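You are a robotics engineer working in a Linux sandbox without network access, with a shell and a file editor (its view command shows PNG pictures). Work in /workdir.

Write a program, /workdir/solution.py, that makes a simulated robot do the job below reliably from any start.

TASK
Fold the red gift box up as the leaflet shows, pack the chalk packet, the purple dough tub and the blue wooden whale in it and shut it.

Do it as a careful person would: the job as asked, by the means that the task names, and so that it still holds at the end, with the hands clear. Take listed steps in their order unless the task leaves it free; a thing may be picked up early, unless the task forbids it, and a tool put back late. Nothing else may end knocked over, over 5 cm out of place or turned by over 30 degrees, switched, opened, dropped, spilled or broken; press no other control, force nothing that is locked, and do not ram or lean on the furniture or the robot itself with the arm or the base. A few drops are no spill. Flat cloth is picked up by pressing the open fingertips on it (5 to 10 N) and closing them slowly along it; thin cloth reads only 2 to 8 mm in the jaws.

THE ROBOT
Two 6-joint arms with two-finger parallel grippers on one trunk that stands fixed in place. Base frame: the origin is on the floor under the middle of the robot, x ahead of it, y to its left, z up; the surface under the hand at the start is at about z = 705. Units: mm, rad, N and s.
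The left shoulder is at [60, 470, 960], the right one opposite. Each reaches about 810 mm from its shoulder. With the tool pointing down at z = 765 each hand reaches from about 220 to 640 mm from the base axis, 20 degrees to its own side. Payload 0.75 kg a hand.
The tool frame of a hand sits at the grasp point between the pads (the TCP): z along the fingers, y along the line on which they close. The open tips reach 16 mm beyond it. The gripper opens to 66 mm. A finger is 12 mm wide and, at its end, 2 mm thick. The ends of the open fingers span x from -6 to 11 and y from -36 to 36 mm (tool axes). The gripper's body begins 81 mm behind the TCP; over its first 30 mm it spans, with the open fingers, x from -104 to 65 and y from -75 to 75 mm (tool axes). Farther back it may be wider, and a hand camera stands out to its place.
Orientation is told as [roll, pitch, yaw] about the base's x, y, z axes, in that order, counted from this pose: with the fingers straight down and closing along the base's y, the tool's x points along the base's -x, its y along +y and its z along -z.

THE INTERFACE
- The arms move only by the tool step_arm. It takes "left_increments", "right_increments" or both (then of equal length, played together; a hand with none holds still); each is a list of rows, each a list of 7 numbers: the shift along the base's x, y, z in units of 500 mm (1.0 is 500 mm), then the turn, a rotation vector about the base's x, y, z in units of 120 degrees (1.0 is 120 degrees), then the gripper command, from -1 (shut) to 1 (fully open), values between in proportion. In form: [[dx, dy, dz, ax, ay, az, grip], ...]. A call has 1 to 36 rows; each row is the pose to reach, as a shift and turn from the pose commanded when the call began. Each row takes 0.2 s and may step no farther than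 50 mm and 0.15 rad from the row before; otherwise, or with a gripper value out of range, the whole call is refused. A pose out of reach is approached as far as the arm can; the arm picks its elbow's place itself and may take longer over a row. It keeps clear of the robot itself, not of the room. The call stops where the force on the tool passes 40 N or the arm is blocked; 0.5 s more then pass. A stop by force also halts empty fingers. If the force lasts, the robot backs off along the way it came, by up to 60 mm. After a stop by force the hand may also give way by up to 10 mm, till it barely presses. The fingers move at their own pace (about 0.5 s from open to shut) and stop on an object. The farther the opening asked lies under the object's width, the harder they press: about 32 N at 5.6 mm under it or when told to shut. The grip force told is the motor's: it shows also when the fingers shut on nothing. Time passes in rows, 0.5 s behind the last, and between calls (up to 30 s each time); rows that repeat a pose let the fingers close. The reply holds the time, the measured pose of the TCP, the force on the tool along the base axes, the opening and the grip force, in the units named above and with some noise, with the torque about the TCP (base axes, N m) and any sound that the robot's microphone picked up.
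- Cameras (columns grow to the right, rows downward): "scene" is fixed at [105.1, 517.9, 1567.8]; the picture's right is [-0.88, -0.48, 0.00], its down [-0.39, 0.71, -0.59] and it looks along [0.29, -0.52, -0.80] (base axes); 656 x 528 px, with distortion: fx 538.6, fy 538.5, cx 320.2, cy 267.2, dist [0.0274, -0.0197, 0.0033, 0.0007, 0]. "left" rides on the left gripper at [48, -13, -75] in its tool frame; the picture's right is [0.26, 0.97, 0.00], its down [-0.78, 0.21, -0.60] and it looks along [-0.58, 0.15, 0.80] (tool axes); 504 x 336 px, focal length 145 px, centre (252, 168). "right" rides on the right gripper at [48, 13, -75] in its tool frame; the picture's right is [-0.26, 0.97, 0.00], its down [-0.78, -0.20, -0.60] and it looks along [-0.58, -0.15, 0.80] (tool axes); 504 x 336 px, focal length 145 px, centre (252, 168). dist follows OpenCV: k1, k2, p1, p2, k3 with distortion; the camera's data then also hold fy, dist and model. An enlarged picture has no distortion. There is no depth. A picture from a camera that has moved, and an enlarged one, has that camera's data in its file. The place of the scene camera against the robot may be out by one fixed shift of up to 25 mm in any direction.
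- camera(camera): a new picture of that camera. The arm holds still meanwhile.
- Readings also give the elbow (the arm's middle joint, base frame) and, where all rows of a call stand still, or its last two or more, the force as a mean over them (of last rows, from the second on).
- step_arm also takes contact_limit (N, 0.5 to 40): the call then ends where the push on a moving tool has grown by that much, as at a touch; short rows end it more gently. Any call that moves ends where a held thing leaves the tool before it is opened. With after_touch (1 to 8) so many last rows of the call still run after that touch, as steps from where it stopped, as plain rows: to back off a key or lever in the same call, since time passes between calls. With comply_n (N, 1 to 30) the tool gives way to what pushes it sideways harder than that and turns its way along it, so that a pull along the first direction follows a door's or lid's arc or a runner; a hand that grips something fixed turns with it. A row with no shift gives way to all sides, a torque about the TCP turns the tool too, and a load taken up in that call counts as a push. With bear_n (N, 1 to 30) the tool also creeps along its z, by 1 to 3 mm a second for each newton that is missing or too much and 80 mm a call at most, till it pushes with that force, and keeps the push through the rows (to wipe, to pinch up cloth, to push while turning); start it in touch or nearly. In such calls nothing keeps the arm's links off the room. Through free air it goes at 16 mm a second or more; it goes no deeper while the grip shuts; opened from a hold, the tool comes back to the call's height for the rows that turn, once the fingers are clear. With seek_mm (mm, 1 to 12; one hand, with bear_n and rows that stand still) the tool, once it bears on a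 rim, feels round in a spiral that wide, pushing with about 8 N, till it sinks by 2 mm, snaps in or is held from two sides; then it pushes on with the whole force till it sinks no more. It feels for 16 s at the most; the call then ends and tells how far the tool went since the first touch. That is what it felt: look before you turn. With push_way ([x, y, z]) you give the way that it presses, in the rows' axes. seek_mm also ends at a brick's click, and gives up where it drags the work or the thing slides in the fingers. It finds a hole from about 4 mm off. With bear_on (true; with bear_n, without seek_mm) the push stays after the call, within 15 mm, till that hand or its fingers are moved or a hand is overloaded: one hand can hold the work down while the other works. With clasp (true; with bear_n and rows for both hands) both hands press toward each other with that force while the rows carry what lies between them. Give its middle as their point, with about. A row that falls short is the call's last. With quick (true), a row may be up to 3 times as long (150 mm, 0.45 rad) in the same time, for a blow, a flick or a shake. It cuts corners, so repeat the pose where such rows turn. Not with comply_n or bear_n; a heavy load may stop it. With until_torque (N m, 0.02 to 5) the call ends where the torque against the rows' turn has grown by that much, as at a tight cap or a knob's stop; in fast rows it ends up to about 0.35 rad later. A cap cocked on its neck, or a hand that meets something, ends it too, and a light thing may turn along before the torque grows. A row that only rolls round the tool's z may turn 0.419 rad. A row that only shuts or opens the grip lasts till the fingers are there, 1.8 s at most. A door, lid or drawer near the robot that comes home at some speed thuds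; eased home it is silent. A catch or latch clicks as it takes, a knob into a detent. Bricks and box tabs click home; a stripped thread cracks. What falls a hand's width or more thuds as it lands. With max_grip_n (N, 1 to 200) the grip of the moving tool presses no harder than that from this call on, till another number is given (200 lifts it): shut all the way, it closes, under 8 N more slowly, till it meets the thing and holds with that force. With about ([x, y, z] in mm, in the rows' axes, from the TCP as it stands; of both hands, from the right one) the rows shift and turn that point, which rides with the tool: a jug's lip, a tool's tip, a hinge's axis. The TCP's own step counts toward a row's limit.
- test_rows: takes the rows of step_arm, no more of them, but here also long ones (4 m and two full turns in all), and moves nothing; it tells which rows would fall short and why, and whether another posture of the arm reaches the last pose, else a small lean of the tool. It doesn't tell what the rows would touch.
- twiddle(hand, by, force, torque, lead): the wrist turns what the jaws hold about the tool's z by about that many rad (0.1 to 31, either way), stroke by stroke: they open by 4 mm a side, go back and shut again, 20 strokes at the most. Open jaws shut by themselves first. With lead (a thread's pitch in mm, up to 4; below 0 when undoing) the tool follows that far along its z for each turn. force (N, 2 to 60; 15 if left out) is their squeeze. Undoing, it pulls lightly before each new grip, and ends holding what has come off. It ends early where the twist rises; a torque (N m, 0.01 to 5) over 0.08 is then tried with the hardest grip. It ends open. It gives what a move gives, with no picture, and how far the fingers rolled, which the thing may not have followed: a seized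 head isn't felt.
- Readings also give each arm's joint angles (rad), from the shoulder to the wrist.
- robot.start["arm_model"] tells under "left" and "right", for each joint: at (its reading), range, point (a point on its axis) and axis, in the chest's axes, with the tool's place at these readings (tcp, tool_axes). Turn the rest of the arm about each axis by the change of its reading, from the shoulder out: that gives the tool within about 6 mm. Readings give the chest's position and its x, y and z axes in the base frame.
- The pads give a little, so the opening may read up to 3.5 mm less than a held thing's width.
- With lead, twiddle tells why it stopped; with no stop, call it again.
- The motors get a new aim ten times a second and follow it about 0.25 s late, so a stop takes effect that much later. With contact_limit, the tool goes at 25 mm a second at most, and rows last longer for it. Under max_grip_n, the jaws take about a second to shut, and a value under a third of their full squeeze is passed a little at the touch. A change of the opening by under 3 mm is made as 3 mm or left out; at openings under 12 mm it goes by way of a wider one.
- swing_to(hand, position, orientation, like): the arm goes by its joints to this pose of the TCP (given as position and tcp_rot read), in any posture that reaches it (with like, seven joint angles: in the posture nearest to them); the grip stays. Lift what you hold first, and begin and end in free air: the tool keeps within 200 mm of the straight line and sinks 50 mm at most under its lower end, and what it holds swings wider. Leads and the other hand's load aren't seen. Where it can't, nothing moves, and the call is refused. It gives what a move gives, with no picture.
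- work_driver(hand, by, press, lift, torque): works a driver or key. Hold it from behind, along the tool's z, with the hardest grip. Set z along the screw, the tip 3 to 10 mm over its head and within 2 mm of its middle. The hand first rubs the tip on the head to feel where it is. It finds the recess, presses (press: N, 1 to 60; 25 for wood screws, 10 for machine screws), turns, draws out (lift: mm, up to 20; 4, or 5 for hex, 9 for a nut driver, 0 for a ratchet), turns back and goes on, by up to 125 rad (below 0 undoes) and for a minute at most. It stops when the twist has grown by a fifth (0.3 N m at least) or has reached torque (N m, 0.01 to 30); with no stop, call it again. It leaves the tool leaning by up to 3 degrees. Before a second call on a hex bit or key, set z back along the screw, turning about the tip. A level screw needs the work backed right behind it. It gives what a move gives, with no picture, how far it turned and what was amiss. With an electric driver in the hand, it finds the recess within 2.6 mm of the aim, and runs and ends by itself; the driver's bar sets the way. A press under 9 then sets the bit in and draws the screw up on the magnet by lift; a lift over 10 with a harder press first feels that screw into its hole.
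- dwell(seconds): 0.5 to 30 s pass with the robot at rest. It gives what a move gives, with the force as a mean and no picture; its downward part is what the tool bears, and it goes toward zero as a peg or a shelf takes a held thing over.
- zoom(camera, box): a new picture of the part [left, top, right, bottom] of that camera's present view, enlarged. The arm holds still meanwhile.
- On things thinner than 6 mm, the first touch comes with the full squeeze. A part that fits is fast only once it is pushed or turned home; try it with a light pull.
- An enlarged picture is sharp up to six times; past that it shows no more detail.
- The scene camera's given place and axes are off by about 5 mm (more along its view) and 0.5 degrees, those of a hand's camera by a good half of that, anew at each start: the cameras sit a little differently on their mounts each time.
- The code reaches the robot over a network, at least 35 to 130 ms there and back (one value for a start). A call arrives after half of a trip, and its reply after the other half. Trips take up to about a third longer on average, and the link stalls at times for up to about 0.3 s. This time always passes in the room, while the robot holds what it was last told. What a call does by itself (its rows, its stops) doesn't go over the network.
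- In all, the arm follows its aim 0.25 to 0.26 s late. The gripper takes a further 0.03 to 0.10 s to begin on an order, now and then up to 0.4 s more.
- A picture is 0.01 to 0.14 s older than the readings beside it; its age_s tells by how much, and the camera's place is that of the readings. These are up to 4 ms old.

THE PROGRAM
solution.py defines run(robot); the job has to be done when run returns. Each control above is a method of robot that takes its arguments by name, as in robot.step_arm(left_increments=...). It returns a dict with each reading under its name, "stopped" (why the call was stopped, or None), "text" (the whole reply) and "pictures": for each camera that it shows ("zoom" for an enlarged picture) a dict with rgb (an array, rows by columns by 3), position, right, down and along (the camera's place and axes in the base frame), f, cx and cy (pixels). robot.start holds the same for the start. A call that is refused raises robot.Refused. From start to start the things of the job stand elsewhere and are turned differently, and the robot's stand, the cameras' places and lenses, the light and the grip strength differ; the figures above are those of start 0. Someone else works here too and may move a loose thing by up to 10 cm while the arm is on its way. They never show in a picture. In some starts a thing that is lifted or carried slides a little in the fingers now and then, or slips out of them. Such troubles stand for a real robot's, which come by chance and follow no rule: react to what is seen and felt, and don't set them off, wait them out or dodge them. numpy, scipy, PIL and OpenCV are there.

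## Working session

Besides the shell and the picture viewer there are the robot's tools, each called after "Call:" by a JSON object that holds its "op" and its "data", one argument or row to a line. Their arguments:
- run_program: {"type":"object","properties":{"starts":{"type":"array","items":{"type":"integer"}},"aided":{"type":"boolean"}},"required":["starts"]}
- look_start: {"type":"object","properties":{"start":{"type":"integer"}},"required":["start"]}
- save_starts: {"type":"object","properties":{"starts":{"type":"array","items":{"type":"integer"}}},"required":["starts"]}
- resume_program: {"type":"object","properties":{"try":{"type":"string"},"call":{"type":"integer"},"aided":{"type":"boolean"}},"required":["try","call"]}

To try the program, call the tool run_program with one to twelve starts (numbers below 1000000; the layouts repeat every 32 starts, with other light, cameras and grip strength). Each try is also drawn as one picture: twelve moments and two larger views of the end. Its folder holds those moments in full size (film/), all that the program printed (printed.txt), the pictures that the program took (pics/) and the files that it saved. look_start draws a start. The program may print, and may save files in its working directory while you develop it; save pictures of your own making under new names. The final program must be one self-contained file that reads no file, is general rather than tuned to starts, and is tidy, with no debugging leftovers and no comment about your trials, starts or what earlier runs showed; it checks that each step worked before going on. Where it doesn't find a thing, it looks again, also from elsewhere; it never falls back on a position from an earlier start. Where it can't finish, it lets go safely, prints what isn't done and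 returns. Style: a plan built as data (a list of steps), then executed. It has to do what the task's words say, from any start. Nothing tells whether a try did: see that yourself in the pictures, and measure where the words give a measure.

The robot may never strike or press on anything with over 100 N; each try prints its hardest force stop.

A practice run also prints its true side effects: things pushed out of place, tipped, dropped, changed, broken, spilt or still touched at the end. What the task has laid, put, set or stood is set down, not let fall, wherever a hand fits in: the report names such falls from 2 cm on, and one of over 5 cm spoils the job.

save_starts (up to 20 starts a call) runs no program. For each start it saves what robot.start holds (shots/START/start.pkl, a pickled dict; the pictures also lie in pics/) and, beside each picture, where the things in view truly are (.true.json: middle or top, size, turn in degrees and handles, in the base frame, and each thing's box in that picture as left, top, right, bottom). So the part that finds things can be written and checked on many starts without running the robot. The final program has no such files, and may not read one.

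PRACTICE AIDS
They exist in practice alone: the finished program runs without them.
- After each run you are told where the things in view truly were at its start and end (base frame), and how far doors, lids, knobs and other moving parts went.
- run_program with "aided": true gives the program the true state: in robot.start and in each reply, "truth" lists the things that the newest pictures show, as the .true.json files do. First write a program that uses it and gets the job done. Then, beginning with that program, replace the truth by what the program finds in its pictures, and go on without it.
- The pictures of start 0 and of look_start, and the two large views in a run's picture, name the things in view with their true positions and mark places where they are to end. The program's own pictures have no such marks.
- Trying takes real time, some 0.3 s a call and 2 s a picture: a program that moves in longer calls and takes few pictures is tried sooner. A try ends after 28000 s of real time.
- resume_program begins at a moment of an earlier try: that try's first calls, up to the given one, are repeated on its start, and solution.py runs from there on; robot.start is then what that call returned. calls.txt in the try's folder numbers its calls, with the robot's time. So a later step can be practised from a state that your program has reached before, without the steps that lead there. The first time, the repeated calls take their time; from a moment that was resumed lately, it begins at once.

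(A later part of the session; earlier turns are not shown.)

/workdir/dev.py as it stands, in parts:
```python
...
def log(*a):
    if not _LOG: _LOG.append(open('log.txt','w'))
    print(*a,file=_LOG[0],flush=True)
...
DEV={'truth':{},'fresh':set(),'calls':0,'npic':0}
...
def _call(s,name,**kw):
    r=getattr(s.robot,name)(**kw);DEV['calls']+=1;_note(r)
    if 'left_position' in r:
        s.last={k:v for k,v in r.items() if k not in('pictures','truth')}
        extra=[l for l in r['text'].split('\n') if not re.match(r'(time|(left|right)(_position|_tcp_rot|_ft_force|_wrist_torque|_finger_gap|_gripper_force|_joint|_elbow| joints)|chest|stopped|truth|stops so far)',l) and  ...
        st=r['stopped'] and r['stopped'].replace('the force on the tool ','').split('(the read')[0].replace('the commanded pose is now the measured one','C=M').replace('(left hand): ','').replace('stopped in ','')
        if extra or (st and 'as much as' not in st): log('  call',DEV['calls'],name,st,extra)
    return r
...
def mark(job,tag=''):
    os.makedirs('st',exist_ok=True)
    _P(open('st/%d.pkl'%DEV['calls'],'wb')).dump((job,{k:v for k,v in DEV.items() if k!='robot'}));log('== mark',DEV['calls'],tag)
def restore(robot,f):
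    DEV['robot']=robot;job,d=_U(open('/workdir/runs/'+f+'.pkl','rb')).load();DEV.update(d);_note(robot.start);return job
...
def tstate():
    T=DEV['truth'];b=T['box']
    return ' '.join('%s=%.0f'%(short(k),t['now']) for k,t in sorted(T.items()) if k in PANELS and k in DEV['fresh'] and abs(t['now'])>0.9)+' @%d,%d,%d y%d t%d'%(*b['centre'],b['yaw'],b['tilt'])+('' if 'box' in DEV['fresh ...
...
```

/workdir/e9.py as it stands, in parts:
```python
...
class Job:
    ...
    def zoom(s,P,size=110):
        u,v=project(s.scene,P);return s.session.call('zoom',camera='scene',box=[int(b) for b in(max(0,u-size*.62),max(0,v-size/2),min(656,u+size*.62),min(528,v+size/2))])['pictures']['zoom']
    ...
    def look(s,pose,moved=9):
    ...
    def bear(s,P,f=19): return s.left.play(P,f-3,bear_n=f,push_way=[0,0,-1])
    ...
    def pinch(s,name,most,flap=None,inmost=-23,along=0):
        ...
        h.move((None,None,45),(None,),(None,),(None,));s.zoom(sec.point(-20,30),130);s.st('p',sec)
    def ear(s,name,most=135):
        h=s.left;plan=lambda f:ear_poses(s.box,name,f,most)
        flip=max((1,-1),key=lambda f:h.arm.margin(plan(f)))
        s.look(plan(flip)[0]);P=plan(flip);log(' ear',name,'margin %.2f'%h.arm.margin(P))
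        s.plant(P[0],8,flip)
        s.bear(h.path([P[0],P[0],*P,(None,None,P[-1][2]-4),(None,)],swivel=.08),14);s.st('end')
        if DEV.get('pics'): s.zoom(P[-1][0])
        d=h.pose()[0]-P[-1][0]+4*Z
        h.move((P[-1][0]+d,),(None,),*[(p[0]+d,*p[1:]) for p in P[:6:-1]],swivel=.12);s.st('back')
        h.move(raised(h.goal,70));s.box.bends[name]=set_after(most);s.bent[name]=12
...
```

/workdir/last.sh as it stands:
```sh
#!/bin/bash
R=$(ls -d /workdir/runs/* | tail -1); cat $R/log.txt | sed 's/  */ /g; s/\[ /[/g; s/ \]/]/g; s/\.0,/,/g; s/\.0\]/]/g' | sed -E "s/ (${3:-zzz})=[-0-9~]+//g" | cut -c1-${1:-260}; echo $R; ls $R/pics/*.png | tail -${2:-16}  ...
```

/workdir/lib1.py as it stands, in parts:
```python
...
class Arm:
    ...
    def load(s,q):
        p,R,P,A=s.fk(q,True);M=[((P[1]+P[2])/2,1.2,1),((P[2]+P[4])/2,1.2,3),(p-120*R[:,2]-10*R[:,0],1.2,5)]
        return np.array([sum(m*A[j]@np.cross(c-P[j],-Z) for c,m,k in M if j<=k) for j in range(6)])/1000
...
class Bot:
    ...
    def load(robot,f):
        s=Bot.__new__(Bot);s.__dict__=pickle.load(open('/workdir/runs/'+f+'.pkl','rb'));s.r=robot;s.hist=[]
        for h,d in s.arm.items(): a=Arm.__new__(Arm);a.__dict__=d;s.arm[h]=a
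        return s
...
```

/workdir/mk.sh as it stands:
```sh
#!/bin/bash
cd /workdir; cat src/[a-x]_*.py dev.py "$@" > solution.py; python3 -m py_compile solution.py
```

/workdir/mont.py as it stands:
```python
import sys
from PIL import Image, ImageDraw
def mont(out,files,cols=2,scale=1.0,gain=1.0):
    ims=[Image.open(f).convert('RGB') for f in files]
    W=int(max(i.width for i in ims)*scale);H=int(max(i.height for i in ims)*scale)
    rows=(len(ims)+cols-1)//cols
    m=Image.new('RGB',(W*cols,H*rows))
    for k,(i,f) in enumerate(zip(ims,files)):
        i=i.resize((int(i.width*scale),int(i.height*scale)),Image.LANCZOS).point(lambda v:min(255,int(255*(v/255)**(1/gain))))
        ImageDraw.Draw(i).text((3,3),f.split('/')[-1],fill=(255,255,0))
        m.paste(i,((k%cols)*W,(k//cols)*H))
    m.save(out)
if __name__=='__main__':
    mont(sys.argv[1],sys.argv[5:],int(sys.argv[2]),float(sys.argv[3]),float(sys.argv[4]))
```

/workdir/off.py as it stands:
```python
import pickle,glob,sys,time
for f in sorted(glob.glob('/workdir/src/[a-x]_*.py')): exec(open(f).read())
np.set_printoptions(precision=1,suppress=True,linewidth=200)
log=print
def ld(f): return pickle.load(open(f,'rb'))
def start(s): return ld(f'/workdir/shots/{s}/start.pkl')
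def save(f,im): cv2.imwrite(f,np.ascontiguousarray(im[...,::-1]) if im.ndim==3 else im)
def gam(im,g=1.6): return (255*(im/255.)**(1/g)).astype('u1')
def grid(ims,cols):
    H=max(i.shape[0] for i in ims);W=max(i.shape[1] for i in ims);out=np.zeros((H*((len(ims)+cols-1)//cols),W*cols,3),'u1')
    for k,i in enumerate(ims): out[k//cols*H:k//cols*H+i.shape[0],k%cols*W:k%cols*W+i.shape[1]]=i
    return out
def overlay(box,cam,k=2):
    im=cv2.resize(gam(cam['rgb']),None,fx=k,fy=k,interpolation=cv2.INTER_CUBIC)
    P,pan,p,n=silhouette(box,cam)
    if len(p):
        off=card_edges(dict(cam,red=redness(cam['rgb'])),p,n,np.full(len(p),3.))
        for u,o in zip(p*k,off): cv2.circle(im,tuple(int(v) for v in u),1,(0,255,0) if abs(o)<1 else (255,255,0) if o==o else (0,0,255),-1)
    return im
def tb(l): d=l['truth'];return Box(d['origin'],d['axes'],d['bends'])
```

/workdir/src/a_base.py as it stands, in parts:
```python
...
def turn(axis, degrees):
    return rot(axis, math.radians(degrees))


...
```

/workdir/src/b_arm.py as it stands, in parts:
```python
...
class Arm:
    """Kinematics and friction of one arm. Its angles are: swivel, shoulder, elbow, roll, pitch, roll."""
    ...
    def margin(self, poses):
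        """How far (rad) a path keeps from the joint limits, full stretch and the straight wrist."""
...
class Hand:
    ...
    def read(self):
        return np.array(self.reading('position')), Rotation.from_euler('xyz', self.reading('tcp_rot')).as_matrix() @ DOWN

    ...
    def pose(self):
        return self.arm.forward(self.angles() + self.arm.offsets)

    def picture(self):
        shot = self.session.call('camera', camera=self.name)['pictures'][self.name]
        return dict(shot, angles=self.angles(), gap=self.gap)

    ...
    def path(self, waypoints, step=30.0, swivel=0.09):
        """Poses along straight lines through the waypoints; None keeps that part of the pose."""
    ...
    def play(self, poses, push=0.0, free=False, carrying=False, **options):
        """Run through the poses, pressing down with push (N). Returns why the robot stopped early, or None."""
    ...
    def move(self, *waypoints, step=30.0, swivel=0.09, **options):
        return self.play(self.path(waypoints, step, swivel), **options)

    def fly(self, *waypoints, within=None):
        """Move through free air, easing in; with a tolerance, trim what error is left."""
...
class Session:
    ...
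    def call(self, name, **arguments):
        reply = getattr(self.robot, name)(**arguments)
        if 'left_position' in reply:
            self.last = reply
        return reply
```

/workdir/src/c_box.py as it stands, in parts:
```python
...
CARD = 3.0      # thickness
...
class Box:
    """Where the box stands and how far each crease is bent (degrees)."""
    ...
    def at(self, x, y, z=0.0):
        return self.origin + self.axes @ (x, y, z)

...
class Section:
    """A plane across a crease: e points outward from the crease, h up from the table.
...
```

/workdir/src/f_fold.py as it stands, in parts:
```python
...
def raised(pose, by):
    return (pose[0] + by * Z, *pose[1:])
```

Call:
{"op": "resume_program", "data": {
  "try": "045_start21",
  "call": 254,
  "aided": true
}}

```text
start 21: the program ran to its end; ended at 586 s after 28 calls; force stops 0; side effects: none; picture: runs/046_start21/film.png
truly, at the start (base frame, mm): red gift box middle [464.0, 389.0, 706.0], turned 176.0 degrees; chalk packet middle [569.0, -102.0, 720.0], turned -81.0 degrees; red gift box inside top [464.0, 388.0, 708.0], turned 176.0 degrees; purple dough tub middle [484.0, -118.0, 725.0], turned -86.0 degrees; blue wooden whale middle [400.0, -109.0, 720.0], turned -94.0 degrees; tray of presents middle [483.0, -108.0, 712.0], turned -86.0 degrees; red gift box lid middle [451.0, 191.0, 706.0], turned to 0.0 degrees (shut 90.0, open 0.0); red gift box right lid wing middle [344.0, 195.0, 706.0], turned to 0.0 degrees (shut 90.0, open 0.0); red gift box back wall middle [457.0, 287.0, 706.0], turned to -0.0 degrees (shut 90.0, open 0.0); red gift box lid flap middle [444.0, 98.0, 706.0], turned to 0.0 degrees (shut 90.0, open 0.0); red gift box right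 back ear middle [341.0, 296.0, 706.0], turned to 0.0 degrees (shut 90.0, open 0.0); red gift box left lid wing middle [557.0, 180.0, 706.0], turned to 0.0 degrees (shut 90.0, open 0.0); red gift box left back ear middle [574.0, 280.0, 706.0], turned to 0.0 degrees (shut 90.0, open 0.0); red gift box right side middle [348.0, 397.0, 706.0], turned to 0.0 degrees (shut 90.0, open 0.0); middle birch drawer middle [481.0, -178.0, 591.0], slid to 0.0 (shut 0.0, open 304.0); blue cylinder block middle [708.0, -93.0, 724.0], turned -73.0 degrees
truly, at the end (base frame, mm): red gift box middle [434.0, 334.0, 707.0], turned 180.0 degrees; chalk packet middle [569.0, -102.0, 720.0], turned -81.0 degrees; red gift box inside top [434.0, 332.0, 708.0], turned 180.0 degrees; purple dough tub middle [484.0, -118.0, 725.0], turned -86.0 degrees; blue wooden whale middle [400.0, -109.0, 720.0], turned -94.0 degrees; red gift box wall top middle [434.0, 408.0, 758.0], turned to 90.6 degrees (shut 90.0, open 0.0); red gift box inner wall middle [434.0, 404.0, 732.0], turned to 88.6 degrees (shut 90.0, open 0.0); red gift box front wall middle [434.0, 411.0, 732.0], turned to 89.4 degrees (shut 90.0, open 0.0); red gift box left side middle [526.0, 334.0, 732.0], turned to 89.4 degrees (shut 90.0, open 0.0); red gift box right front ear middle [371.0, 407.0, 732.0], turned to 89.6 degrees (shut 90.0, open 0.0); red gift box right side middle [342.0, 334.0, 732.0], turned to 89.4 degrees (shut 90.0, open 0.0); red gift box left back ear middle [499.0, 250.0, 732.0], turned to 68.2 degrees (shut 90.0, open 0.0); red gift box right back ear middle [370.0, 254.0, 732.0], turned to 75.6 degrees (shut 90.0, open 0.0); red gift box back wall middle [434.0, 232.0, 707.0], turned to -0.0 degrees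 (shut 90.0, open 0.0); left birch drawer middle [481.0, 244.0, 591.0], slid to 0.0 (shut 0.0, open 304.0); gift box leaflet middle [783.0, 381.0, 838.0], turned -79.0 degrees
truly, parts that move: red gift box lid turns from 90 (shut) to 0 (open) degrees: 0 at the start, -0.1 to 0.1 on the way, 0 at the end; red gift box right lid wing turns from 90 (shut) to 0 (open) degrees: 0 at the start, 0 to 0.4 on the way, 0.4 at the end; red gift box back wall turns from 90 (shut) to 0 (open) degrees: -0 at the start, -0.6 to -0 on the way, -0 at the end; red gift box lid flap turns from 90 (shut) to 0 (open) degrees: 0 at the start, 0 to 0 on the way, 0 at the end; red gift box right back ear turns from 90 (shut) to 0 (open) degrees: 0 at the start, 0 to 75.8 on the way, 75.6 at the end; red gift box left lid wing turns from 90 (shut) to 0 (open) degrees: 0 at the start, 0 to 0 on the way, 0 at the end; red gift box left back ear turns from 90 (shut) to 0 (open) degrees: 0 at the start, 0 to 68.4 on the way, 68.2 at the end; red gift box right side turns from 90 (shut) to 0 (open) degrees: 0 at the start, 0 to 89.4 on the way, 89.4 at the end
```

```bash
cd /workdir; ./last.sh 420 5 'lbe|rbe'
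```

```text
['stopped', 'text', 'time', 'left_position', 'left_tcp_rot', 'left_ft_force', 'left_wrist_torque', 'left_finger_gap', 'left_gripper_force', 'left_joint angles', 'left_elbow', 'right_position', 'right_tcp_rot', 'right_ft_force', 'right_wrist_torque', 'right_finger_gap', 'right_gripper_force', 'right_joint angles', 'right_elbow', 'chest position', 'chest axes', '4.08 times; it has an f, cx and cy of its own', 'truth', 
look 258 0.63 [12.4 0.6 -0.9] -0.5 rs=88~3 ls=90~2 rfe=88~1 lfe=88~1 wt=74~2 iw=104~2 fw=91~0 | fw=90 iw=104 ls=89 rfe=90 rs=88 wt=74 @432,334,707 y-180 t0
== mark 258 looked
 p t556 261 A [-5.2 58.] B [-5.2 58.] g 0.0 15.5 F [2. -0. -1.] fw=90 iw=104 ls=89 rfe=90 rs=88 wt=74 @432,334,707 y-180 t0
 call 262 step_arm None ['heard: click, click']
 p t557 262 A [-5.5 56.8] B [-5.5 56.8] g 0.0 15.8 F [-5. 2. 18.] fw=90 iw=98 ls=89 rfe=90 rs=89 wt=81 @432,334,707 y-180 t0
 call 263 step_arm None ['left_mean force: [-2.15, 0.14, 14.82]', 'right_mean force: [-0.04, 0.2, -0.26]']
 p t560 263 A [-5.6 56.8] B [-5.6 56.8] g 0.0 16.3 F [-2. 0. 14.] fw=90 iw=98 ls=89 rfe=90 rs=89 wt=81 @432,334,707 y-180 t0
 call 264 step_arm None ['left_mean force: [-6.5, -0.28, 30.09]', 'right_mean force: [0.07, 0.06, -0.08]']
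 p t562 264 A [-5.7 56.3] B [-5.7 56.3] g 0.0 16.0 F [-3. -0. 27.] fw=90 iw=89 ls=89 rfe=90 rs=89 wt=91 @432,334,707 y-180 t0
 up t563 266 A [-3.5 65.9] B [-3.5 65.9] g 0.0 15.9 F [0. 0. -1.] fw=89 iw=89 ls=89 rfe=90 rs=89 wt=91 @432,335,707 y-180 t0
 p t566 269 A [-5.1 59.2] B [-5.1 59.2] g 0.0 16.0 F [3. 0. -2.] fw=89 iw=89 ls=89 rfe=90 rs=89 wt=91 @432,335,707 y-180 t0
 p t568 270 A [-4.3 56.] B [-4.3 56.] g 0.0 15.7 F [-3. 1. 12.] fw=90 iw=89 ls=89 rfe=90 rs=89 wt=91 @432,335,707 y-180 t0
 call 271 step_arm None ['left_mean force: [-5.49, 1.64, 15.49]', 'right_mean force: [-0.16, -0.04, 0.05]']
 p t570 271 A [-5. 55.7] B [-5. 55.7] g 0.0 15.9 F [-6. 2. 12.] fw=90 iw=89 ls=89 rfe=90 rs=89 wt=91 @432,335,707 y-180 t0
 call 272 step_arm None ['left_mean force: [-11.19, 2.33, 30.7]', 'right_mean force: [0.07, -0.08, -0.18]']
 p t572 272 A [-5.3 55.6] B [-5.3 55.6] g 0.0 15.9 F [-9. 2. 24.] fw=90 iw=88 ls=89 rfe=91 rs=89 wt=91 @432,334,706 y-180 t0
 up t573 273 A [-5.1 68.4] B [-5.1 68.4] g 0.0 16.1 F [-0. 0. -1.] fw=89 iw=89 ls=89 rfe=90 rs=89 wt=90 @432,334,706 y-180 t0
 p t577 276 A [-3.2 56.8] B [-3.2 56.8] g 0.0 15.7 F [2. -0. -1.] fw=89 iw=89 ls=89 rfe=90 rs=89 wt=90 @432,334,706 y-180 t0
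 p t579 277 A [-4.4 56.2] B [-4.4 56.2] g 0.0 15.9 F [-5. 1. 14.] fw=90 iw=89 ls=89 rfe=90 rs=89 wt=90 @433,334,706 y-180 t0
 call 278 step_arm None ['left_mean force: [-4.68, 0.78, 15.4]', 'right_mean force: [0.11, 0.07, -0.09]']
 p t581 278 A [-4.4 56.1] B [-4.4 56.1] g 0.0 16.0 F [-5. 1. 16.] fw=90 iw=89 ls=89 rfe=90 rs=89 wt=90 @433,334,706 y-180 t0
 call 279 step_arm None ['left_mean force: [-10.48, 1.83, 30.19]', 'right_mean force: [-0.07, -0.06, -0.19]']
 p t583 279 A [-5.5 56.2] B [-5.5 56.2] g 0.0 15.9 F [-9. 2. 30.] fw=90 iw=89 ls=89 rfe=90 rs=89 wt=91 @434,334,706 y180 t0
 up t584 280 A [-3.7 59.2] B [-3.7 59.2] g 0.0 15.8 F [-0. -1. -2.] fw=89 iw=89 ls=89 rfe=90 rs=89 wt=91 @434,334,707 y180 t0
== mark 282 done
/workdir/runs/046_start21
306_zoom 310_left 317_zoom 335_left 
```

```bash
cd /workdir; cat > lay.py <<'E'
from off import *
import json
def things(s):
    T={}
    for f in sorted(glob.glob(f'/workdir/shots/{s}/pics/*.true.json')):
        for t in json.load(open(f))['things']: T[t['name']]=t
    return T
if __name__=='__main__':
  for s in range(32):
    T=things(s);b=T['red gift box'];tr=T['tray of presents'];R=turn(Z,tr['yaw'])
    C=np.array([np.array(tr['centre'])+R@[a*tr['size'][0]/2,c*tr['size'][1]/2,0] for a in(1,-1) for c in(1,-1)])
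    lf=T.get('gift box leaflet')
    P=[T.get(k) for k in('chalk packet','purple dough tub','blue wooden whale')]
    dr=[t for k,t in T.items() if 'drawer' in k]
    print(s,'box %d,%d/%d'%(*b['centre'][:2],b['yaw']),'tray %d,%d/%d ymax %d'%(*tr['centre'][:2],tr['yaw'],C[:,1].max()),'leaf',lf and '%d,%d'%tuple(lf['centre'][:2]),' '.join('%d,%d'%tuple(p['centre'][:2]) if p else '-' for p in P),'dL',*[int(np.hypot(p['centre'][0]-60,p['centre'][1]-470)) for p in P if p])
E
python3 lay.py; python3 - <<'E'
import json
d=json.load(open('/workdir/shots/21/pics/000_scene.true.json'))
for t in d['things']:
    if any(k in t['name'] for k in('chalk','tub','whale','tray','leaflet','inside')): print(t)
E
```

```text
0 box 416,193/176 tray 390,-270/-90 ymax -190 leaf None 476,-270 390,-280 307,-265 dL 848 819 775
1 box 394,283/177 tray 385,-172/-96 ymax -78 leaf None 470,-182 384,-182 303,-158 dL 770 728 673
2 box 489,360/161 tray 487,-94/-97 ymax 1 leaf None 572,-105 486,-104 405,-79 dL 769 714 648
3 box 451,280/149 tray 440,-172/-98 ymax -73 leaf None 526,-184 439,-181 359,-154 dL 803 753 691
4 box 451,312/-17 tray 510,-127/-91 ymax -44 leaf None 596,-128 510,-137 427,-120 dL 803 755 694
5 box 451,171/-174 tray 387,-254/-91 ymax -171 leaf None 473,-256 387,-264 304,-248 dL 835 803 758
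6 box 481,361/-170 tray 485,-77/-99 ymax 23 leaf None 570,-90 483,-87 403,-59 dL 757 699 630
7 box 395,219/160 tray 382,-218/-99 ymax -117 leaf None 467,-232 381,-228 301,-200 dL 811 768 712
8 box 410,224/-16 tray 438,-101/-91 ymax -18 leaf None 524,-102 438,-111 355,-95 dL 736 693 637
9 box 371,198/179 tray 390,-278/-90 ymax -198 leaf None 476,-278 390,-288 307,-273 dL 855 826 782
10 box 314,355/-158 tray 327,-48/98 ymax 50 leaf 616,423 242,-60 326,-38 411,-42 dL 560 573 620
11 box 391,165/178 tray 433,-272/-92 ymax -187 leaf None 519,-275 432,-282 350,-264 dL 875 838 789
12 box 436,268/-7 tray 487,-120/107 ymax -4 leaf None 405,-145 484,-110 568,-100 dL 705 718 763
13 box 520,326/168 tray 532,-121/-93 ymax -34 leaf None 618,-125 531,-131 449,-111 dL 815 763 699
14 box 320,302/-171 tray 338,-125/-84 ymax -31 leaf None 424,-116 339,-135 255,-128 dL 689 666 628
15 box 504,239/153 tray 488,-162/-82 ymax -63 leaf None 573,-151 489,-172 405,-168 dL 805 772 725
16 box 382,343/172 tray 403,-136/-95 ymax -44 leaf None 489,-144 402,-146 321,-124 dL 749 704 648
17 box 443,235/165 tray 490,-170/-90 ymax -89 leaf None 576,-170 490,-180 407,-165 dL 822 779 723
18 box 308,161/-148 tray 320,-281/-108 ymax -163 leaf None 402,-308 317,-291 242,-250 dL 849 803 742
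19 box 471,308/158 tray 440,-114/-91 ymax -31 leaf None 526,-116 440,-124 357,-108 dL 748 705 649
20 box 357,278/28 tray 390,-120/-90 ymax -39 leaf 675,370 476,-120 390,-130 307,-115 dL 721 684 635
21 box 464,389/176 tray 483,-108/-86 ymax -18 leaf None 569,-102 484,-118 400,-109 dL 765 724 671
22 box 469,274/5 tray 455,-124/-154 ymax 32 leaf None 493,-201 446,-128 422,-47 dL 798 711 631
23 box 340,249/6 tray 384,-85/-89 ymax -2 leaf None 470,-84 384,-95 301,-81 dL 689 651 601
24 box 343,344/-177 tray 382,-64/-95 ymax 27 leaf 661,419 468,-71 382,-74 300,-51 dL 677 632 573
25 box 456,179/-180 tray 403,-233/-95 ymax -141 leaf None 489,-240 402,-243 320,-221 dL 829 790 738
26 box 367,186/141 tray 390,-220/-90 ymax -140 leaf None 476,-220 390,-230 307,-215 dL 805 773 728
27 box 463,394/-179 tray 436,-94/-99 ymax 6 leaf None 521,-107 435,-104 355,-77 dL 738 685 621
28 box 315,407/-150 tray 339,-64/-92 ymax 20 leaf None 425,-67 338,-74 256,-56 dL 649 610 561
29 box 504,307/-6 tray 414,-169/-72 ymax -51 leaf None 495,-142 417,-179 333,-190 dL 750 740 714
30 box 366,238/145 tray 389,-179/-88 ymax -94 leaf None 475,-177 389,-189 306,-177 dL 768 736 692
{'name': 'chalk packet', 'centre': [569.0, -102.0, 720.0], 'size': [85.0, 50.0, 20.0], 'yaw': -81.0, 'tilt': 0, 'foot_top_z': [710.0, 730.0], 'box': [356, 165, 391, 197]}
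{'name': 'red gift box inside', 'top': [464.0, 388.0, 708.0], 'size': [156.0, 116.0], 'yaw': 176.0}
{'name': 'purple dough tub', 'centre': [484.0, -118.0, 725.0], 'size': [49.0, 49.0, 30.0], 'yaw': -86.0, 'tilt': 0, 'foot_top_z': [710.0, 740.0], 'box': [402, 174, 426, 197]}
{'name': 'blue wooden whale', 'centre': [400.0, -109.0, 720.0], 'size': [71.0, 38.0, 20.0], 'yaw': -94.0, 'tilt': 0, 'foot_top_z': [710.0, 730.0], 'box': [435, 188, 462, 216]}
{'name': 'tray of presents', 'centre': [483.0, -108.0, 712.0], 'size': [160.0, 270.0, 14.0], 'yaw': -86.0, 'tilt': 0, 'foot_top_z': [705.0, 719.0], 'box': [338, 161, 485, 232]}Traceback (most recent call last):
  File "/workdir/lay.py", line 10, in <module>
    T=things(s);b=T['red gift box'];tr=T['tray of presents'];R=turn(Z,tr['yaw'])
                                       ~^^^^^^^^^^^^^^^^^^^^
KeyError: 'tray of presents'
```

View /workdir/runs/046_start21/film.png

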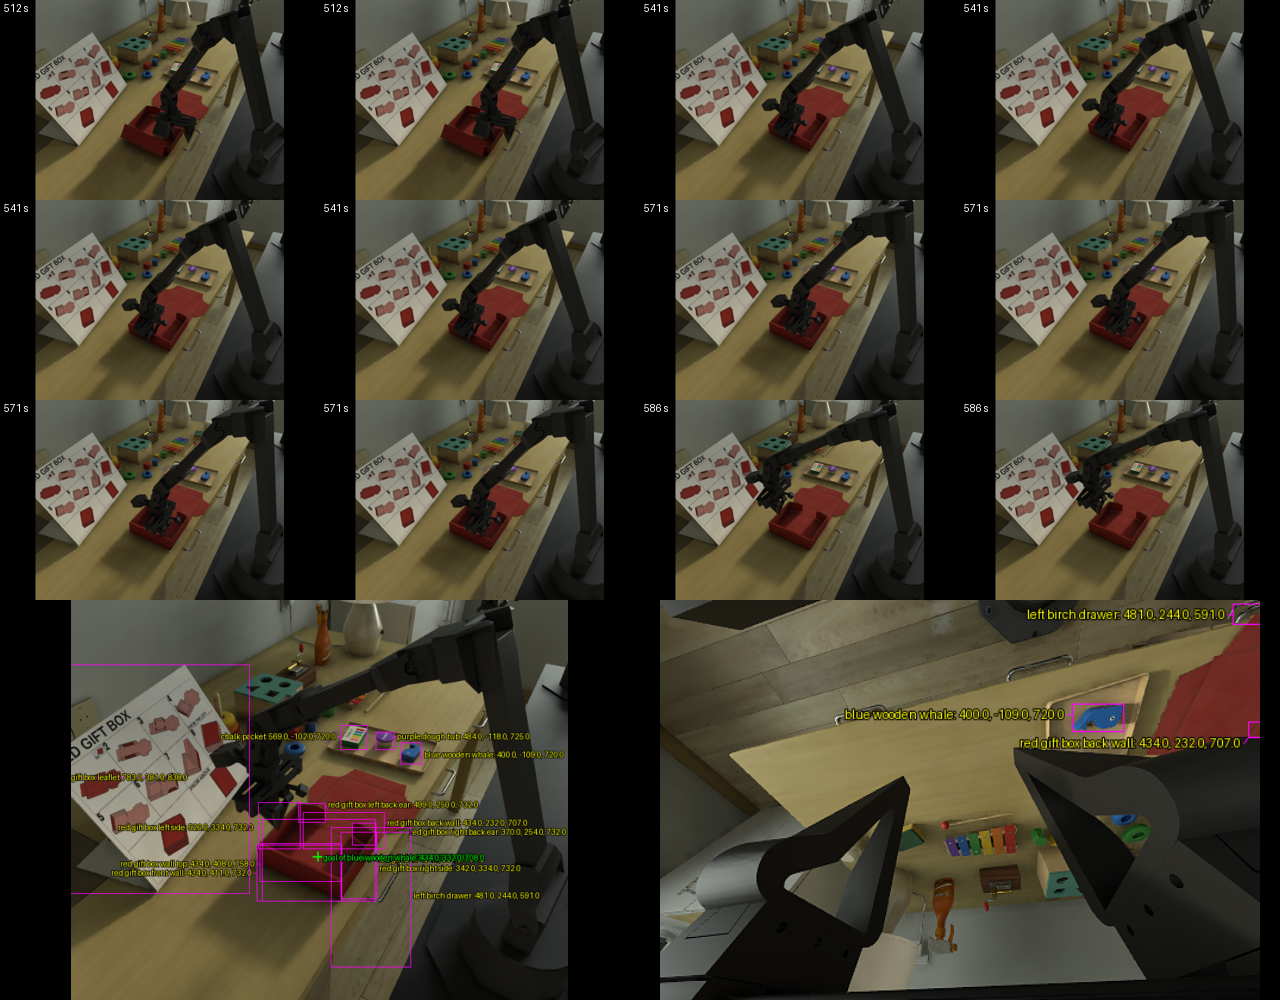

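```bash
cd /workdir; sed -i "s/|_elbow| joints)/|_elbow|_mean force| joints)/" dev.py
cat > r.py <<'E'
def run(robot):
    s=restore(robot,'046_start21/st/282');h=s.left
    s.bent={};s.box.bends.update({'wall top':90,'inner wall':89})
    DEV.update(push=24,grip=8,hold=0)
    for name in('right lid wing','left lid wing','lid flap'):
        for k in range(3):
            last=k==2
            DEV.update(grip=11 if last else 8)
            s.pinch(name,160 if name=='lid flap' else 135,inmost=-30 if last else -23)
        mark(s,name)
    for k in range(2):
        DEV.update(hold=30);s.pinch('lid flap',160,inmost=-30)
    h.picture();log(tstate());mark(s,'done')
E
./mk.sh e9.py r.py
```

```text
(no output)
```

Call:
{"op": "resume_program", "data": {
  "try": "046_start21",
  "call": 282,
  "aided": true
}}

```text
start 21: the program crashed; ended at 656 s after 32 calls; force stops 0; side effects: none; picture: runs/047_start21/film.png
truly, at the start (base frame, mm): red gift box middle [464.0, 389.0, 706.0], turned 176.0 degrees; chalk packet middle [569.0, -102.0, 720.0], turned -81.0 degrees; red gift box inside top [464.0, 388.0, 708.0], turned 176.0 degrees; purple dough tub middle [484.0, -118.0, 725.0], turned -86.0 degrees; blue wooden whale middle [400.0, -109.0, 720.0], turned -94.0 degrees; tray of presents middle [483.0, -108.0, 712.0], turned -86.0 degrees; red gift box lid middle [451.0, 191.0, 706.0], turned to 0.0 degrees (shut 90.0, open 0.0); red gift box right lid wing middle [344.0, 195.0, 706.0], turned to 0.0 degrees (shut 90.0, open 0.0); red gift box back wall middle [457.0, 287.0, 706.0], turned to -0.0 degrees (shut 90.0, open 0.0); red gift box lid flap middle [444.0, 98.0, 706.0], turned to 0.0 degrees (shut 90.0, open 0.0);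 red gift box right back ear middle [341.0, 296.0, 706.0], turned to 0.0 degrees (shut 90.0, open 0.0); red gift box left lid wing middle [557.0, 180.0, 706.0], turned to 0.0 degrees (shut 90.0, open 0.0); red gift box left back ear middle [574.0, 280.0, 706.0], turned to 0.0 degrees (shut 90.0, open 0.0); red gift box right side middle [348.0, 397.0, 706.0], turned to 0.0 degrees (shut 90.0, open 0.0); middle birch drawer middle [481.0, -178.0, 591.0], slid to 0.0 (shut 0.0, open 304.0); blue cylinder block middle [708.0, -93.0, 724.0], turned -73.0 degrees
truly, at the end (base frame, mm): red gift box middle [446.0, 339.0, 707.0], turned -174.0 degrees; chalk packet middle [569.0, -102.0, 720.0], turned -81.0 degrees; red gift box inside top [447.0, 338.0, 708.0], turned -174.0 degrees; purple dough tub middle [484.0, -118.0, 725.0], turned -86.0 degrees; blue wooden whale middle [400.0, -109.0, 720.0], turned -94.0 degrees; red gift box left lid wing middle [575.0, 150.0, 707.0], turned to 0.4 degrees (shut 90.0, open 0.0); red gift box lid middle [469.0, 141.0, 706.0], turned to 0.0 degrees (shut 90.0, open 0.0); red gift box lid flap middle [479.0, 50.0, 707.0], turned to 0.3 degrees (shut 90.0, open 0.0); red gift box left back ear middle [521.0, 263.0, 732.0], turned to 68.1 degrees (shut 90.0, open 0.0); red gift box back wall middle [458.0, 238.0, 707.0], turned to -0.0 degrees (shut 90.0, open 0.0); blue stacking ring middle [685.0, 30.0, 714.0], turned -90.0 degrees; red gift box right lid wing middle [377.0, 128.0, 725.0], turned to 71.5 degrees (shut 90.0, open 0.0); red gift box right back ear middle [392.0, 252.0, 732.0], turned to 75.6 degrees (shut 90.0, open 0.0); green stacking ring middle [765.0, 85.0, 714.0], turned -90.0 degrees; red gift box left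 side middle [538.0, 350.0, 732.0], turned to 89.3 degrees (shut 90.0, open 0.0); red cube block middle [730.0, -40.0, 721.0], turned -90.0 degrees
truly, parts that move: red gift box lid turns from 90 (shut) to 0 (open) degrees: 0 at the start, 0 to 0.2 on the way, 0 at the end; red gift box right lid wing turns from 90 (shut) to 0 (open) degrees: 0 at the start, 0 to 116.4 on the way, 71.5 at the end; red gift box back wall turns from 90 (shut) to 0 (open) degrees: -0 at the start, -0.3 to -0 on the way, -0 at the end; red gift box lid flap turns from 90 (shut) to 0 (open) degrees: 0 at the start, 0 to 0.3 on the way, 0.3 at the end; red gift box right back ear turns from 90 (shut) to 0 (open) degrees: 0 at the start, 0 to 75.6 on the way, 75.6 at the end; red gift box left lid wing turns from 90 (shut) to 0 (open) degrees: 0 at the start, 0 to 0.4 on the way, 0.4 at the end; red gift box left back ear turns from 90 (shut) to 0 (open) degrees: 0 at the start, 0 to 68.2 on the way, 68.1 at the end; red gift box right side turns from 90 (shut) to 0 (open) degrees: 0 at the start, 0 to 89.4 on the way, 89.3 at the end
Traceback (most recent call last):
  File "solution.py", line 840, in run
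    s.pinch(name,160 if name=='lid flap' else 135,inmost=-30 if last else -23)
    ~~~~~~~^^^^^^^^^^^^^^^^^^^^^^^^^^^^^^^^^^^^^^^^^^^^^^^^^^^^^^^^^^^^^^^^^^^
  File "solution.py", line 772, in pinch
    s.look(plan(flip)[3][0]);sec,a,c,P=plan(flip)
    ~~~~~~^^^^^^^^^^^^^^^^^^
  File "solution.py", line 747, in look
    assert q>.2
           ^^^^
AssertionError
```

```bash
cd /workdir; ./last.sh 220 3 'lbe|rbe|fw|iw|wt|ls|rs|lfe|rfe' | grep -Ev "^ (F|open)"
```

```text
look 284 0.39 [12.8 1. 1.2] -0.0 | @434,334,707 y180 t0
 pinch right lid wing -19.2 [57.4 38.9] margin 0.11
 end t605 289 A [-12.2 3.5] B [24.8 34.8] g 48.4 5.4 F [-6. 6. 24.] rlw=55 @434,333,707 y-180 t0
 call 290 step_arm row 3 the held thing left the tool; C=M []
look 295 0.55 [13.6 1.6 1.] -0.4 rlw=28~3 | rlw=25 @435,333,707 y-179 t0
 pinch right lid wing -23 [135. 47.] margin -0.20
 plant [1. 3.3 -2.1]
 call 300 step_arm None ['left hand out of reach, approached as far as the arm can: row 25 (row 25: joint 2 at its end (1 is at the shoulder); short by 1.0 mm and 0.017 rad)']
 end t629 300 A [-22.9 4.2] B [4.8 27.9] g 36.4 1.5 F [2. -3. 16.] rlw=100 @436,333,707 y-179 t0
look 305 0.52 [13.9 1.3 1.] -0.6 rlw=54~1 | rlw=51 @440,338,706 y-177 t0
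 pinch right lid wing -30 [135. 47.] margin -0.32
 call 309 step_arm None ['left hand out of reach, approached as far as the arm can: row 18 (row 18: joint 2 at its end (1 is at the shoulder); short by 0.0 mm and 0.0 rad)']
 end t646 309 A [-31.7 3.7] B [-7. 21.5] g 30.5 0.1 F [-2. 4. 23.] rlw=116 @440,338,707 y-177 t0
== mark 311 right lid wing
look 314 0.04 [12.4 0.1 -0.3] -0.1 rlw=72~9 | rlw=72 @446,339,707 y-174 t0
/workdir/runs/047_start21
351_left 361_left 371_left 
```

```bash
cd /workdir; python3 mont.py v/m.png 2 1.0 1.6 runs/047_start21/pics/{361,371}_left.png; python3 - <<'E'
from off import *
st=start(21);a=Arm(st,'left');np.set_printoptions(precision=2);print(a.limits,a.upper,a.fore,a.hand,a.crank)
E
```

```text
[[-3.05  3.05]
 [-1.62  1.42]
 [-0.16  2.91]
 [-3.05  3.05]
 [-1.83  2.2 ]
 [-3.05  3.05]] 305.81919495021896 300.0838049612141 199.72826540076895 0.19587187292020003
```

View /workdir/v/m.png

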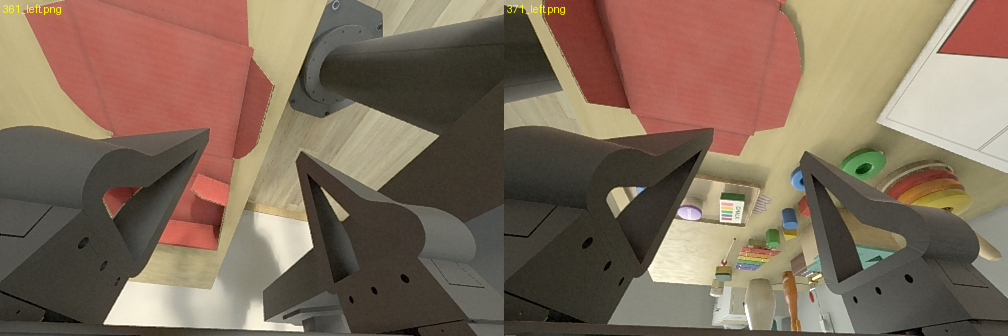

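```bash
cd /workdir; python3 - <<'E'
s=open('e9.py').read()
s=s.replace("        assert q>.2\n","")
s=s.replace("    def ear(s,name","""    def drag(s,x,y,yaw,f=10):
        h=s.left;to=Box([x,y,s.box.origin[2]],turn(Z,yaw))
        def plan(flip): return [Section(b.at(0,10),b.axes[:,0],Z,flip).pose(0,CARD,0,66,0) for b in(s.box,to)]
        flip=max((1,-1),key=lambda f:h.arm.margin(plan(f)))
        s.look(plan(flip)[0]);P=plan(flip)
        h.fly(raised(P[0],68),raised(P[0],4),within=1.5)
        h.play([raised(P[0],d) for d in(2,.5,0,0,0)],[0,0,0,4,7]);s.st('down')
        s.bear(h.path([P[0],P[0],P[1],P[1]],step=8,swivel=.04),f);s.st('dragged')
        h.move(raised((*h.pose(),66),70));s.box=Box(to.origin,to.axes,s.box.bends)
    def ear(s,name""")
open('e9.py','w').write(s)
E
cat > r.py <<'E'
def run(robot):
    s=restore(robot,'047_start21/st/311');h=s.left
    s.drag(420,390,180)
    DEV.update(push=24,grip=8,hold=0)
    for name in('left lid wing','lid flap'):
        for k in range(3):
            last=k==2
            DEV.update(grip=11 if last else 8)
            s.pinch(name,160 if name=='lid flap' else 135,inmost=-30 if last else -23)
        mark(s,name)
    for k in range(2):
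        DEV.update(hold=30);s.pinch('lid flap',160,inmost=-30)
    h.picture();log(tstate());mark(s,'done')
E
./mk.sh e9.py r.py
```

```text
(no output)
```

Call:
{"op": "resume_program", "data": {
  "try": "047_start21",
  "call": 311,
  "aided": true
}}

```text
start 21: the program ran to its end; ended at 912 s after 81 calls; force stops 0; side effects: none; picture: runs/048_start21/film.png
truly, at the start (base frame, mm): red gift box middle [464.0, 389.0, 706.0], turned 176.0 degrees; chalk packet middle [569.0, -102.0, 720.0], turned -81.0 degrees; red gift box inside top [464.0, 388.0, 708.0], turned 176.0 degrees; purple dough tub middle [484.0, -118.0, 725.0], turned -86.0 degrees; blue wooden whale middle [400.0, -109.0, 720.0], turned -94.0 degrees; tray of presents middle [483.0, -108.0, 712.0], turned -86.0 degrees; red gift box lid middle [451.0, 191.0, 706.0], turned to 0.0 degrees (shut 90.0, open 0.0); red gift box right lid wing middle [344.0, 195.0, 706.0], turned to 0.0 degrees (shut 90.0, open 0.0); red gift box back wall middle [457.0, 287.0, 706.0], turned to -0.0 degrees (shut 90.0, open 0.0); red gift box lid flap middle [444.0, 98.0, 706.0], turned to 0.0 degrees (shut 90.0, open 0.0); red gift box right back ear middle [341.0, 296.0, 706.0], turned to 0.0 degrees (shut 90.0, open 0.0); red gift box left lid wing middle [557.0, 180.0, 706.0], turned to 0.0 degrees (shut 90.0, open 0.0); red gift box left back ear middle [574.0, 280.0, 706.0], turned to 0.0 degrees (shut 90.0, open 0.0); red gift box right side middle [348.0, 397.0, 706.0], turned to 0.0 degrees (shut 90.0, open 0.0); middle birch drawer middle [481.0, -178.0, 591.0], slid to 0.0 (shut 0.0, open 304.0); blue cylinder block middle [708.0, -93.0, 724.0], turned -73.0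 degrees
truly, at the end (base frame, mm): red gift box middle [399.0, 384.0, 707.0], turned -173.0 degrees; chalk packet middle [569.0, -102.0, 720.0], turned -81.0 degrees; red gift box inside top [399.0, 382.0, 708.0], turned -173.0 degrees; purple dough tub middle [484.0, -118.0, 725.0], turned -86.0 degrees; blue wooden whale middle [400.0, -109.0, 720.0], turned -94.0 degrees; red gift box lid flap middle [432.0, 118.0, 727.0], turned to 96.5 degrees (shut 90.0, open 0.0); red gift box lid middle [424.0, 186.0, 706.0], turned to 0.2 degrees (shut 90.0, open 0.0); red gift box left lid wing middle [512.0, 194.0, 726.0], turned to 85.5 degrees (shut 90.0, open 0.0); red gift box right lid wing middle [331.0, 172.0, 725.0], turned to 70.7 degrees (shut 90.0, open 0.0); red gift box back wall middle [412.0, 282.0, 707.0], turned to -0.3 degrees (shut 90.0, open 0.0); red gift box left back ear middle [474.0, 309.0, 733.0], turned to 67.9 degrees (shut 90.0, open 0.0); red gift box right back ear middle [345.0, 296.0, 733.0], turned to 75.2 degrees (shut 90.0, open 0.0); left birch drawer middle [481.0, 244.0, 591.0], slid to 0.0 (shut 0.0, open 304.0); tray of presents middle [483.0, -108.0, 712.0], turned -86.0 degrees; red gift box left side middle [490.0, 395.0, 732.0], turned to 89.2 degrees (shut 90.0, open 0.0); red gift box right side middle [308.0, 373.0, 732.0], turned to 89.2 degrees (shut 90.0, open 0.0)
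truly, parts that move: red gift box lid turns from 90 (shut) to 0 (open) degrees: 0 at the start, -4.8 to 0.2 on the way, 0.2 at the end; red gift box right lid wing turns from 90 (shut) to 0 (open) degrees: 0 at the start, 0 to 116.4 on the way, 70.7 at the end; red gift box back wall turns from 90 (shut) to 0 (open) degrees: -0 at the start, -2.4 to 0.1 on the way, -0.3 at the end; red gift box lid flap turns from 90 (shut) to 0 (open) degrees: 0 at the start, 0 to 160.7 on the way, 96.5 at the end; red gift box right back ear turns from 90 (shut) to 0 (open) degrees: 0 at the start, 0 to 75.6 on the way, 75.2 at the end; red gift box left lid wing turns from 90 (shut) to 0 (open) degrees: 0 at the start, 0 to 154.9 on the way, 85.5 at the end; red gift box left back ear turns from 90 (shut) to 0 (open) degrees: 0 at the start, 0 to 68.2 on the way, 67.9 at the end; red gift box right side turns from 90 (shut) to 0 (open) degrees: 0 at the start, 0 to 89.4 on the way, 89.2 at the end
```

```bash
cd /workdir; ./last.sh 200 1 'lbe|rbe|fw|iw|wt|ls|rs|lfe|rfe' | grep -Ev "^ (F|open)"
```

```text
look 314 0.72 [13.6 2.3 -2.5] -0.1 rlw=72~10 | rlw=72 @446,339,707 y-174 t0
 down t657 316 [460.9 328.2 708.8] g 66.1 0.2 F [-4. 2. 13.] rlw=72 @447,339,706 y-174 t0
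 dragged t660 317 [424.7 370.1 709.5] g 65.5 0.0 F [4. -5. 12.] rlw=71 @417,379,706 y-174 t0
look 321 0.66 [13.7 0.6 0.6] -0.4 rlw=77~3 | rlw=71 @414,382,706 y-174 t0
 pinch left lid wing -19.2 [57.4 38.9] margin 0.09
 call 326 step_arm row 27 the held thing left the tool; C=M []
 end t682 326 A [-6.7 4.9] B [27.7 33.6] g 44.8 0.1 F [1. 0. -1.] llw=22 rlw=71 @414,382,707 y-174 t0
look 331 0.61 [13.7 -0.4 -0.2] -0.3 rlw=73~2 llw=22~5 | llw=22 rlw=71 @414,383,707 y-174 t0
 pinch left lid wing -23 [135. 47.] margin 0.11
 end t708 336 A [-18.7 5.2] B [-13.2 11.1] g 8.1 2.4 F [-6. 4. 26.] llw=155 rlw=71 @416,382,707 y-174 t0
look 341 0.11 [14.8 -0.9 0.1] 0.8 rlw=71~2 llw=78~6 | bw=-2 llw=85 l=-3 rlw=71 @424,386,858 y-174 t62
 pinch left lid wing -30 [135. 33.5] margin 0.08
 end t726 344 A [-27.5 4.5] B [-15.2 12.8] g 14.8 0.0 F [-7. 3. 21.] llw=108 rlw=71 @411,382,707 y-173 t0
== mark 346 left lid wing
look 349 0.52 [13.4 0.5 1.9] -0.1 rlw=71~2 llw=87~1 | llw=86 rlw=71 @411,382,707 y-173 t0
 pinch lid flap -18.7 [57.3 39.4] margin 0.19
 call 353 step_arm row 27 the held thing left the tool; C=M []
 end t750 353 A [-7.9 4.2] B [27.4 34.] g 46.2 0.2 F [0. -1. 6.] llw=86 lf=22 rlw=71 @410,390,707 y-174 t0
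look 358 0.57 [13. 2.2 0.9] -0.2 rlw=73~1 llw=87~1 lf=18~2 | llw=86 lf=22 rlw=71 @410,391,707 y-174 t0
 pinch lid flap -22.7 [160. 47.] margin 0.24
 end t778 363 A [-19.1 4.1] B [-14. 9.7] g 7.6 11.6 F [0. 0. 24.] llw=86 lf=155 rlw=71 @410,390,707 y-173 t0
look 368 0.55 [12.1 5.5 -0.6] 0.2 rlw=74~1 llw=85~2 lf=96~3 | llw=86 lf=88 rlw=71 @406,389,707 y-173 t0
 pinch lid flap -30 [160. 47.] margin 0.26
 end t800 371 A [-25.3 4.3] B [-19.9 10.3] g 8.1 11.6 F [1. -1. 23.] llw=86 lf=160 rlw=71 @407,388,707 y-173 t0
== mark 373 lid flap
look 376 0.48 [11.1 10.1 -2.9] 0.5 rlw=72~1 llw=84~2 lf=87~3 | llw=86 lf=93 rlw=71 @402,387,707 y-173 t0
 pinch lid flap -30 [160. 47.] margin 0.27
 pre t823 379 A [-24.2 4.8] B [-18.9 10.6] g 7.8 9.4 F [-1. 0. 24.] llw=86 lf=158 rlw=71 @402,386,707 y-173 t0
 end t854 380 A [-24.1 4.8] B [-19. 10.4] g 7.6 9.4 F [-2. -0. 25.] llw=86 lf=158 rlw=71 @402,386,707 y-173 t0
look 385 0.47 [10.4 11.8 -3.4] 0.6 rlw=72~1 llw=84~2 lf=87~3 | llw=86 lf=94 rlw=71 @402,386,706 y-173 t0
 pinch lid flap -30 [160. 47.] margin 0.26
 pre t876 388 A [-25.4 4.4] B [-20. 10.4] g 8.1 9.8 F [-1. 1. 22.] llw=86 lf=160 rlw=71 @403,385,707 y-173 t0
 end t907 389 A [-25.5 4.2] B [-20. 10.2] g 8.1 10.5 F [0. -1. 24.] llw=86 lf=161 rlw=71 @403,385,707 y-173 t0
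lbe=68 llw=86 lf=96 rlw=71 @399,384,707 y-173 t0
== mark 392 done
/workdir/runs/048_start21
456_left 
```

```bash
cd /workdir; ./last.sh 200 30 'lbe|rbe|fw|iw|wt|ls|rs|lfe|rfe' | grep -E "open|call|_left" ; sed -n '335,346p' runs/048_start21/calls.txt; ls runs/048_start21/film
```

```text
 call 326 step_arm row 27 the held thing left the tool; C=M []
 open t684 327 A [-3.5 12.7] B [46.7 55.7] g 66.1 0.2 F [-0. 1. -2.] llw=22 rlw=71 @414,383,707 y-174 t0
 open t711 337 A [-17.8 4.7] B [27.5 52.9] g 66.1 0.0 F [-0. 1. -0.] llw=86 rlw=71 @418,384,707 y-174 t0
 open t729 345 A [-26.8 5.4] B [28.1 42.3] g 66.1 0.1 F [-2. 2. 1.] llw=86 rlw=71 @411,382,707 y-173 t0
 call 353 step_arm row 27 the held thing left the tool; C=M []
 open t752 354 A [-8.2 9.9] B [42.3 52.6] g 66.1 0.0 F [-1. 1. -2.] llw=86 lf=22 rlw=71 @410,391,707 y-174 t0
 open t781 364 A [-18. 3.6] B [25.9 52.2] g 65.5 0.1 F [0. 0. 1.] llw=86 lf=88 rlw=71 @409,389,706 y-173 t0
 open t803 372 A [-24.7 3.4] B [19.1 52.1] g 65.5 0.1 F [-0. 1. 2.] llw=86 lf=93 rlw=71 @406,387,707 y-173 t0
 open t857 381 A [-22.9 4.4] B [20.9 53.1] g 65.5 0.0 F [-1. 0. 4.] llw=86 lf=94 rlw=71 @402,386,706 y-173 t0
 open t910 390 A [-25. 3.5] B [18.8 51.8] g 65.2 0.1 F [1. 1. 1.] llw=86 lf=97 rlw=71 @402,385,707 y-173 t0
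373_left 380_left 391_left 401_left 410_left 419_left 430_left 438_left 448_left 456_left 
335 707.1 s step_arm
336 708.2 s step_arm
337 711.0 s step_arm
338 712.2 s step_arm
339 715.4 s step_arm
340 716.2 s swing_to
341 716.3 s camera
342 718.4 s step_arm
343 720.3 s step_arm
344 726.5 s step_arm
345 729.3 s step_arm
346 730.6 s step_arm
00_586s.png
01_617s.png
02_617s.png
03_650s.png
04_685s.png
05_726s.png
06_726s.png
07_776s.png
08_823s.png
09_877s.png
10_877s.png
11_912s.png
```

```bash
cd /workdir; python3 mont.py v/m.png 2 1.0 1.6 runs/048_start21/pics/{401,438}_left.png runs/048_start21/film/{05_726s,08_823s}.png
```

```text
(no output)
```

View /workdir/v/m.png

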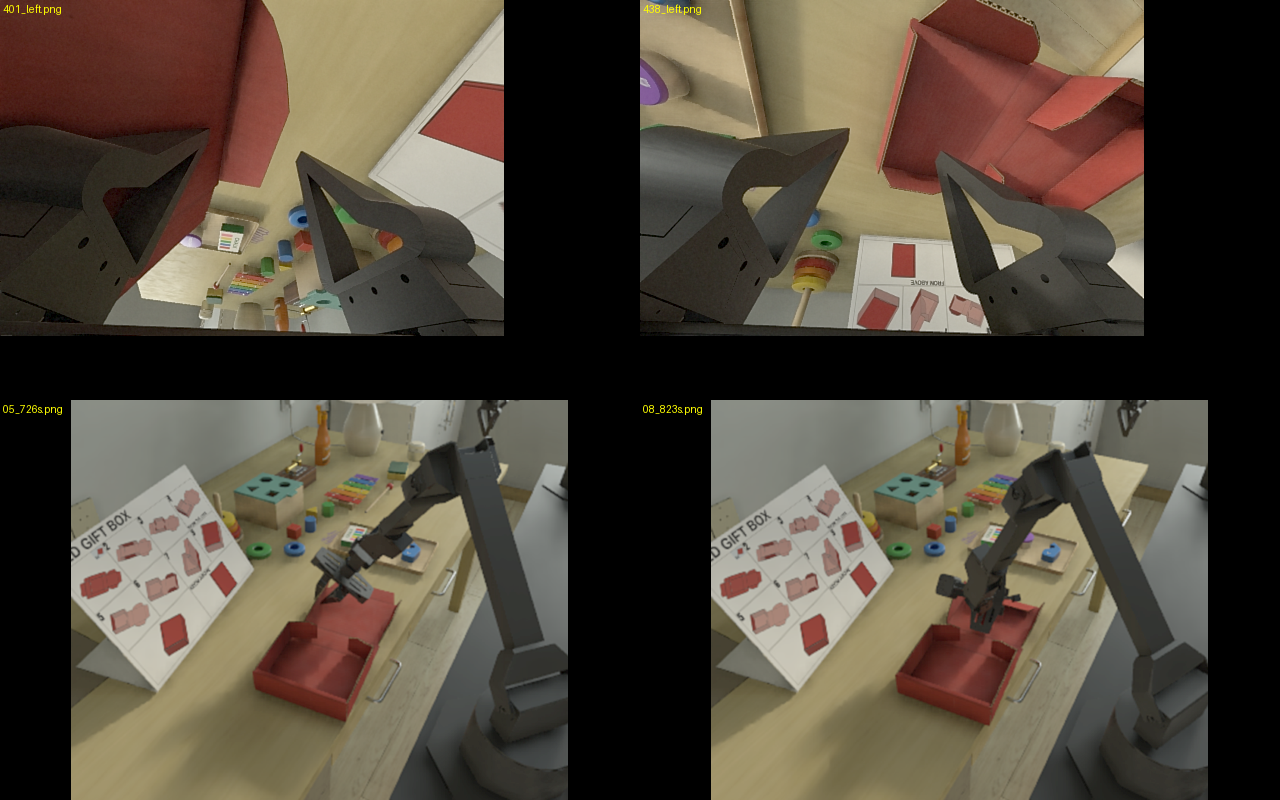

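```bash
cd /workdir; cat > r.py <<'E'
def run(robot):
    s=restore(robot,'047_start21/st/311');h=s.left
    z=lambda:(s.zoom(np.array([450,200,760]),150),log(tstate()))
    z()
    for k in range(3):
        s.session.call('step_arm',left_increments=[[0,0,d/500,0,0,0,1] for d in(11,22)]);z()
E
./mk.sh e9.py r.py
```

```text
(no output)
```

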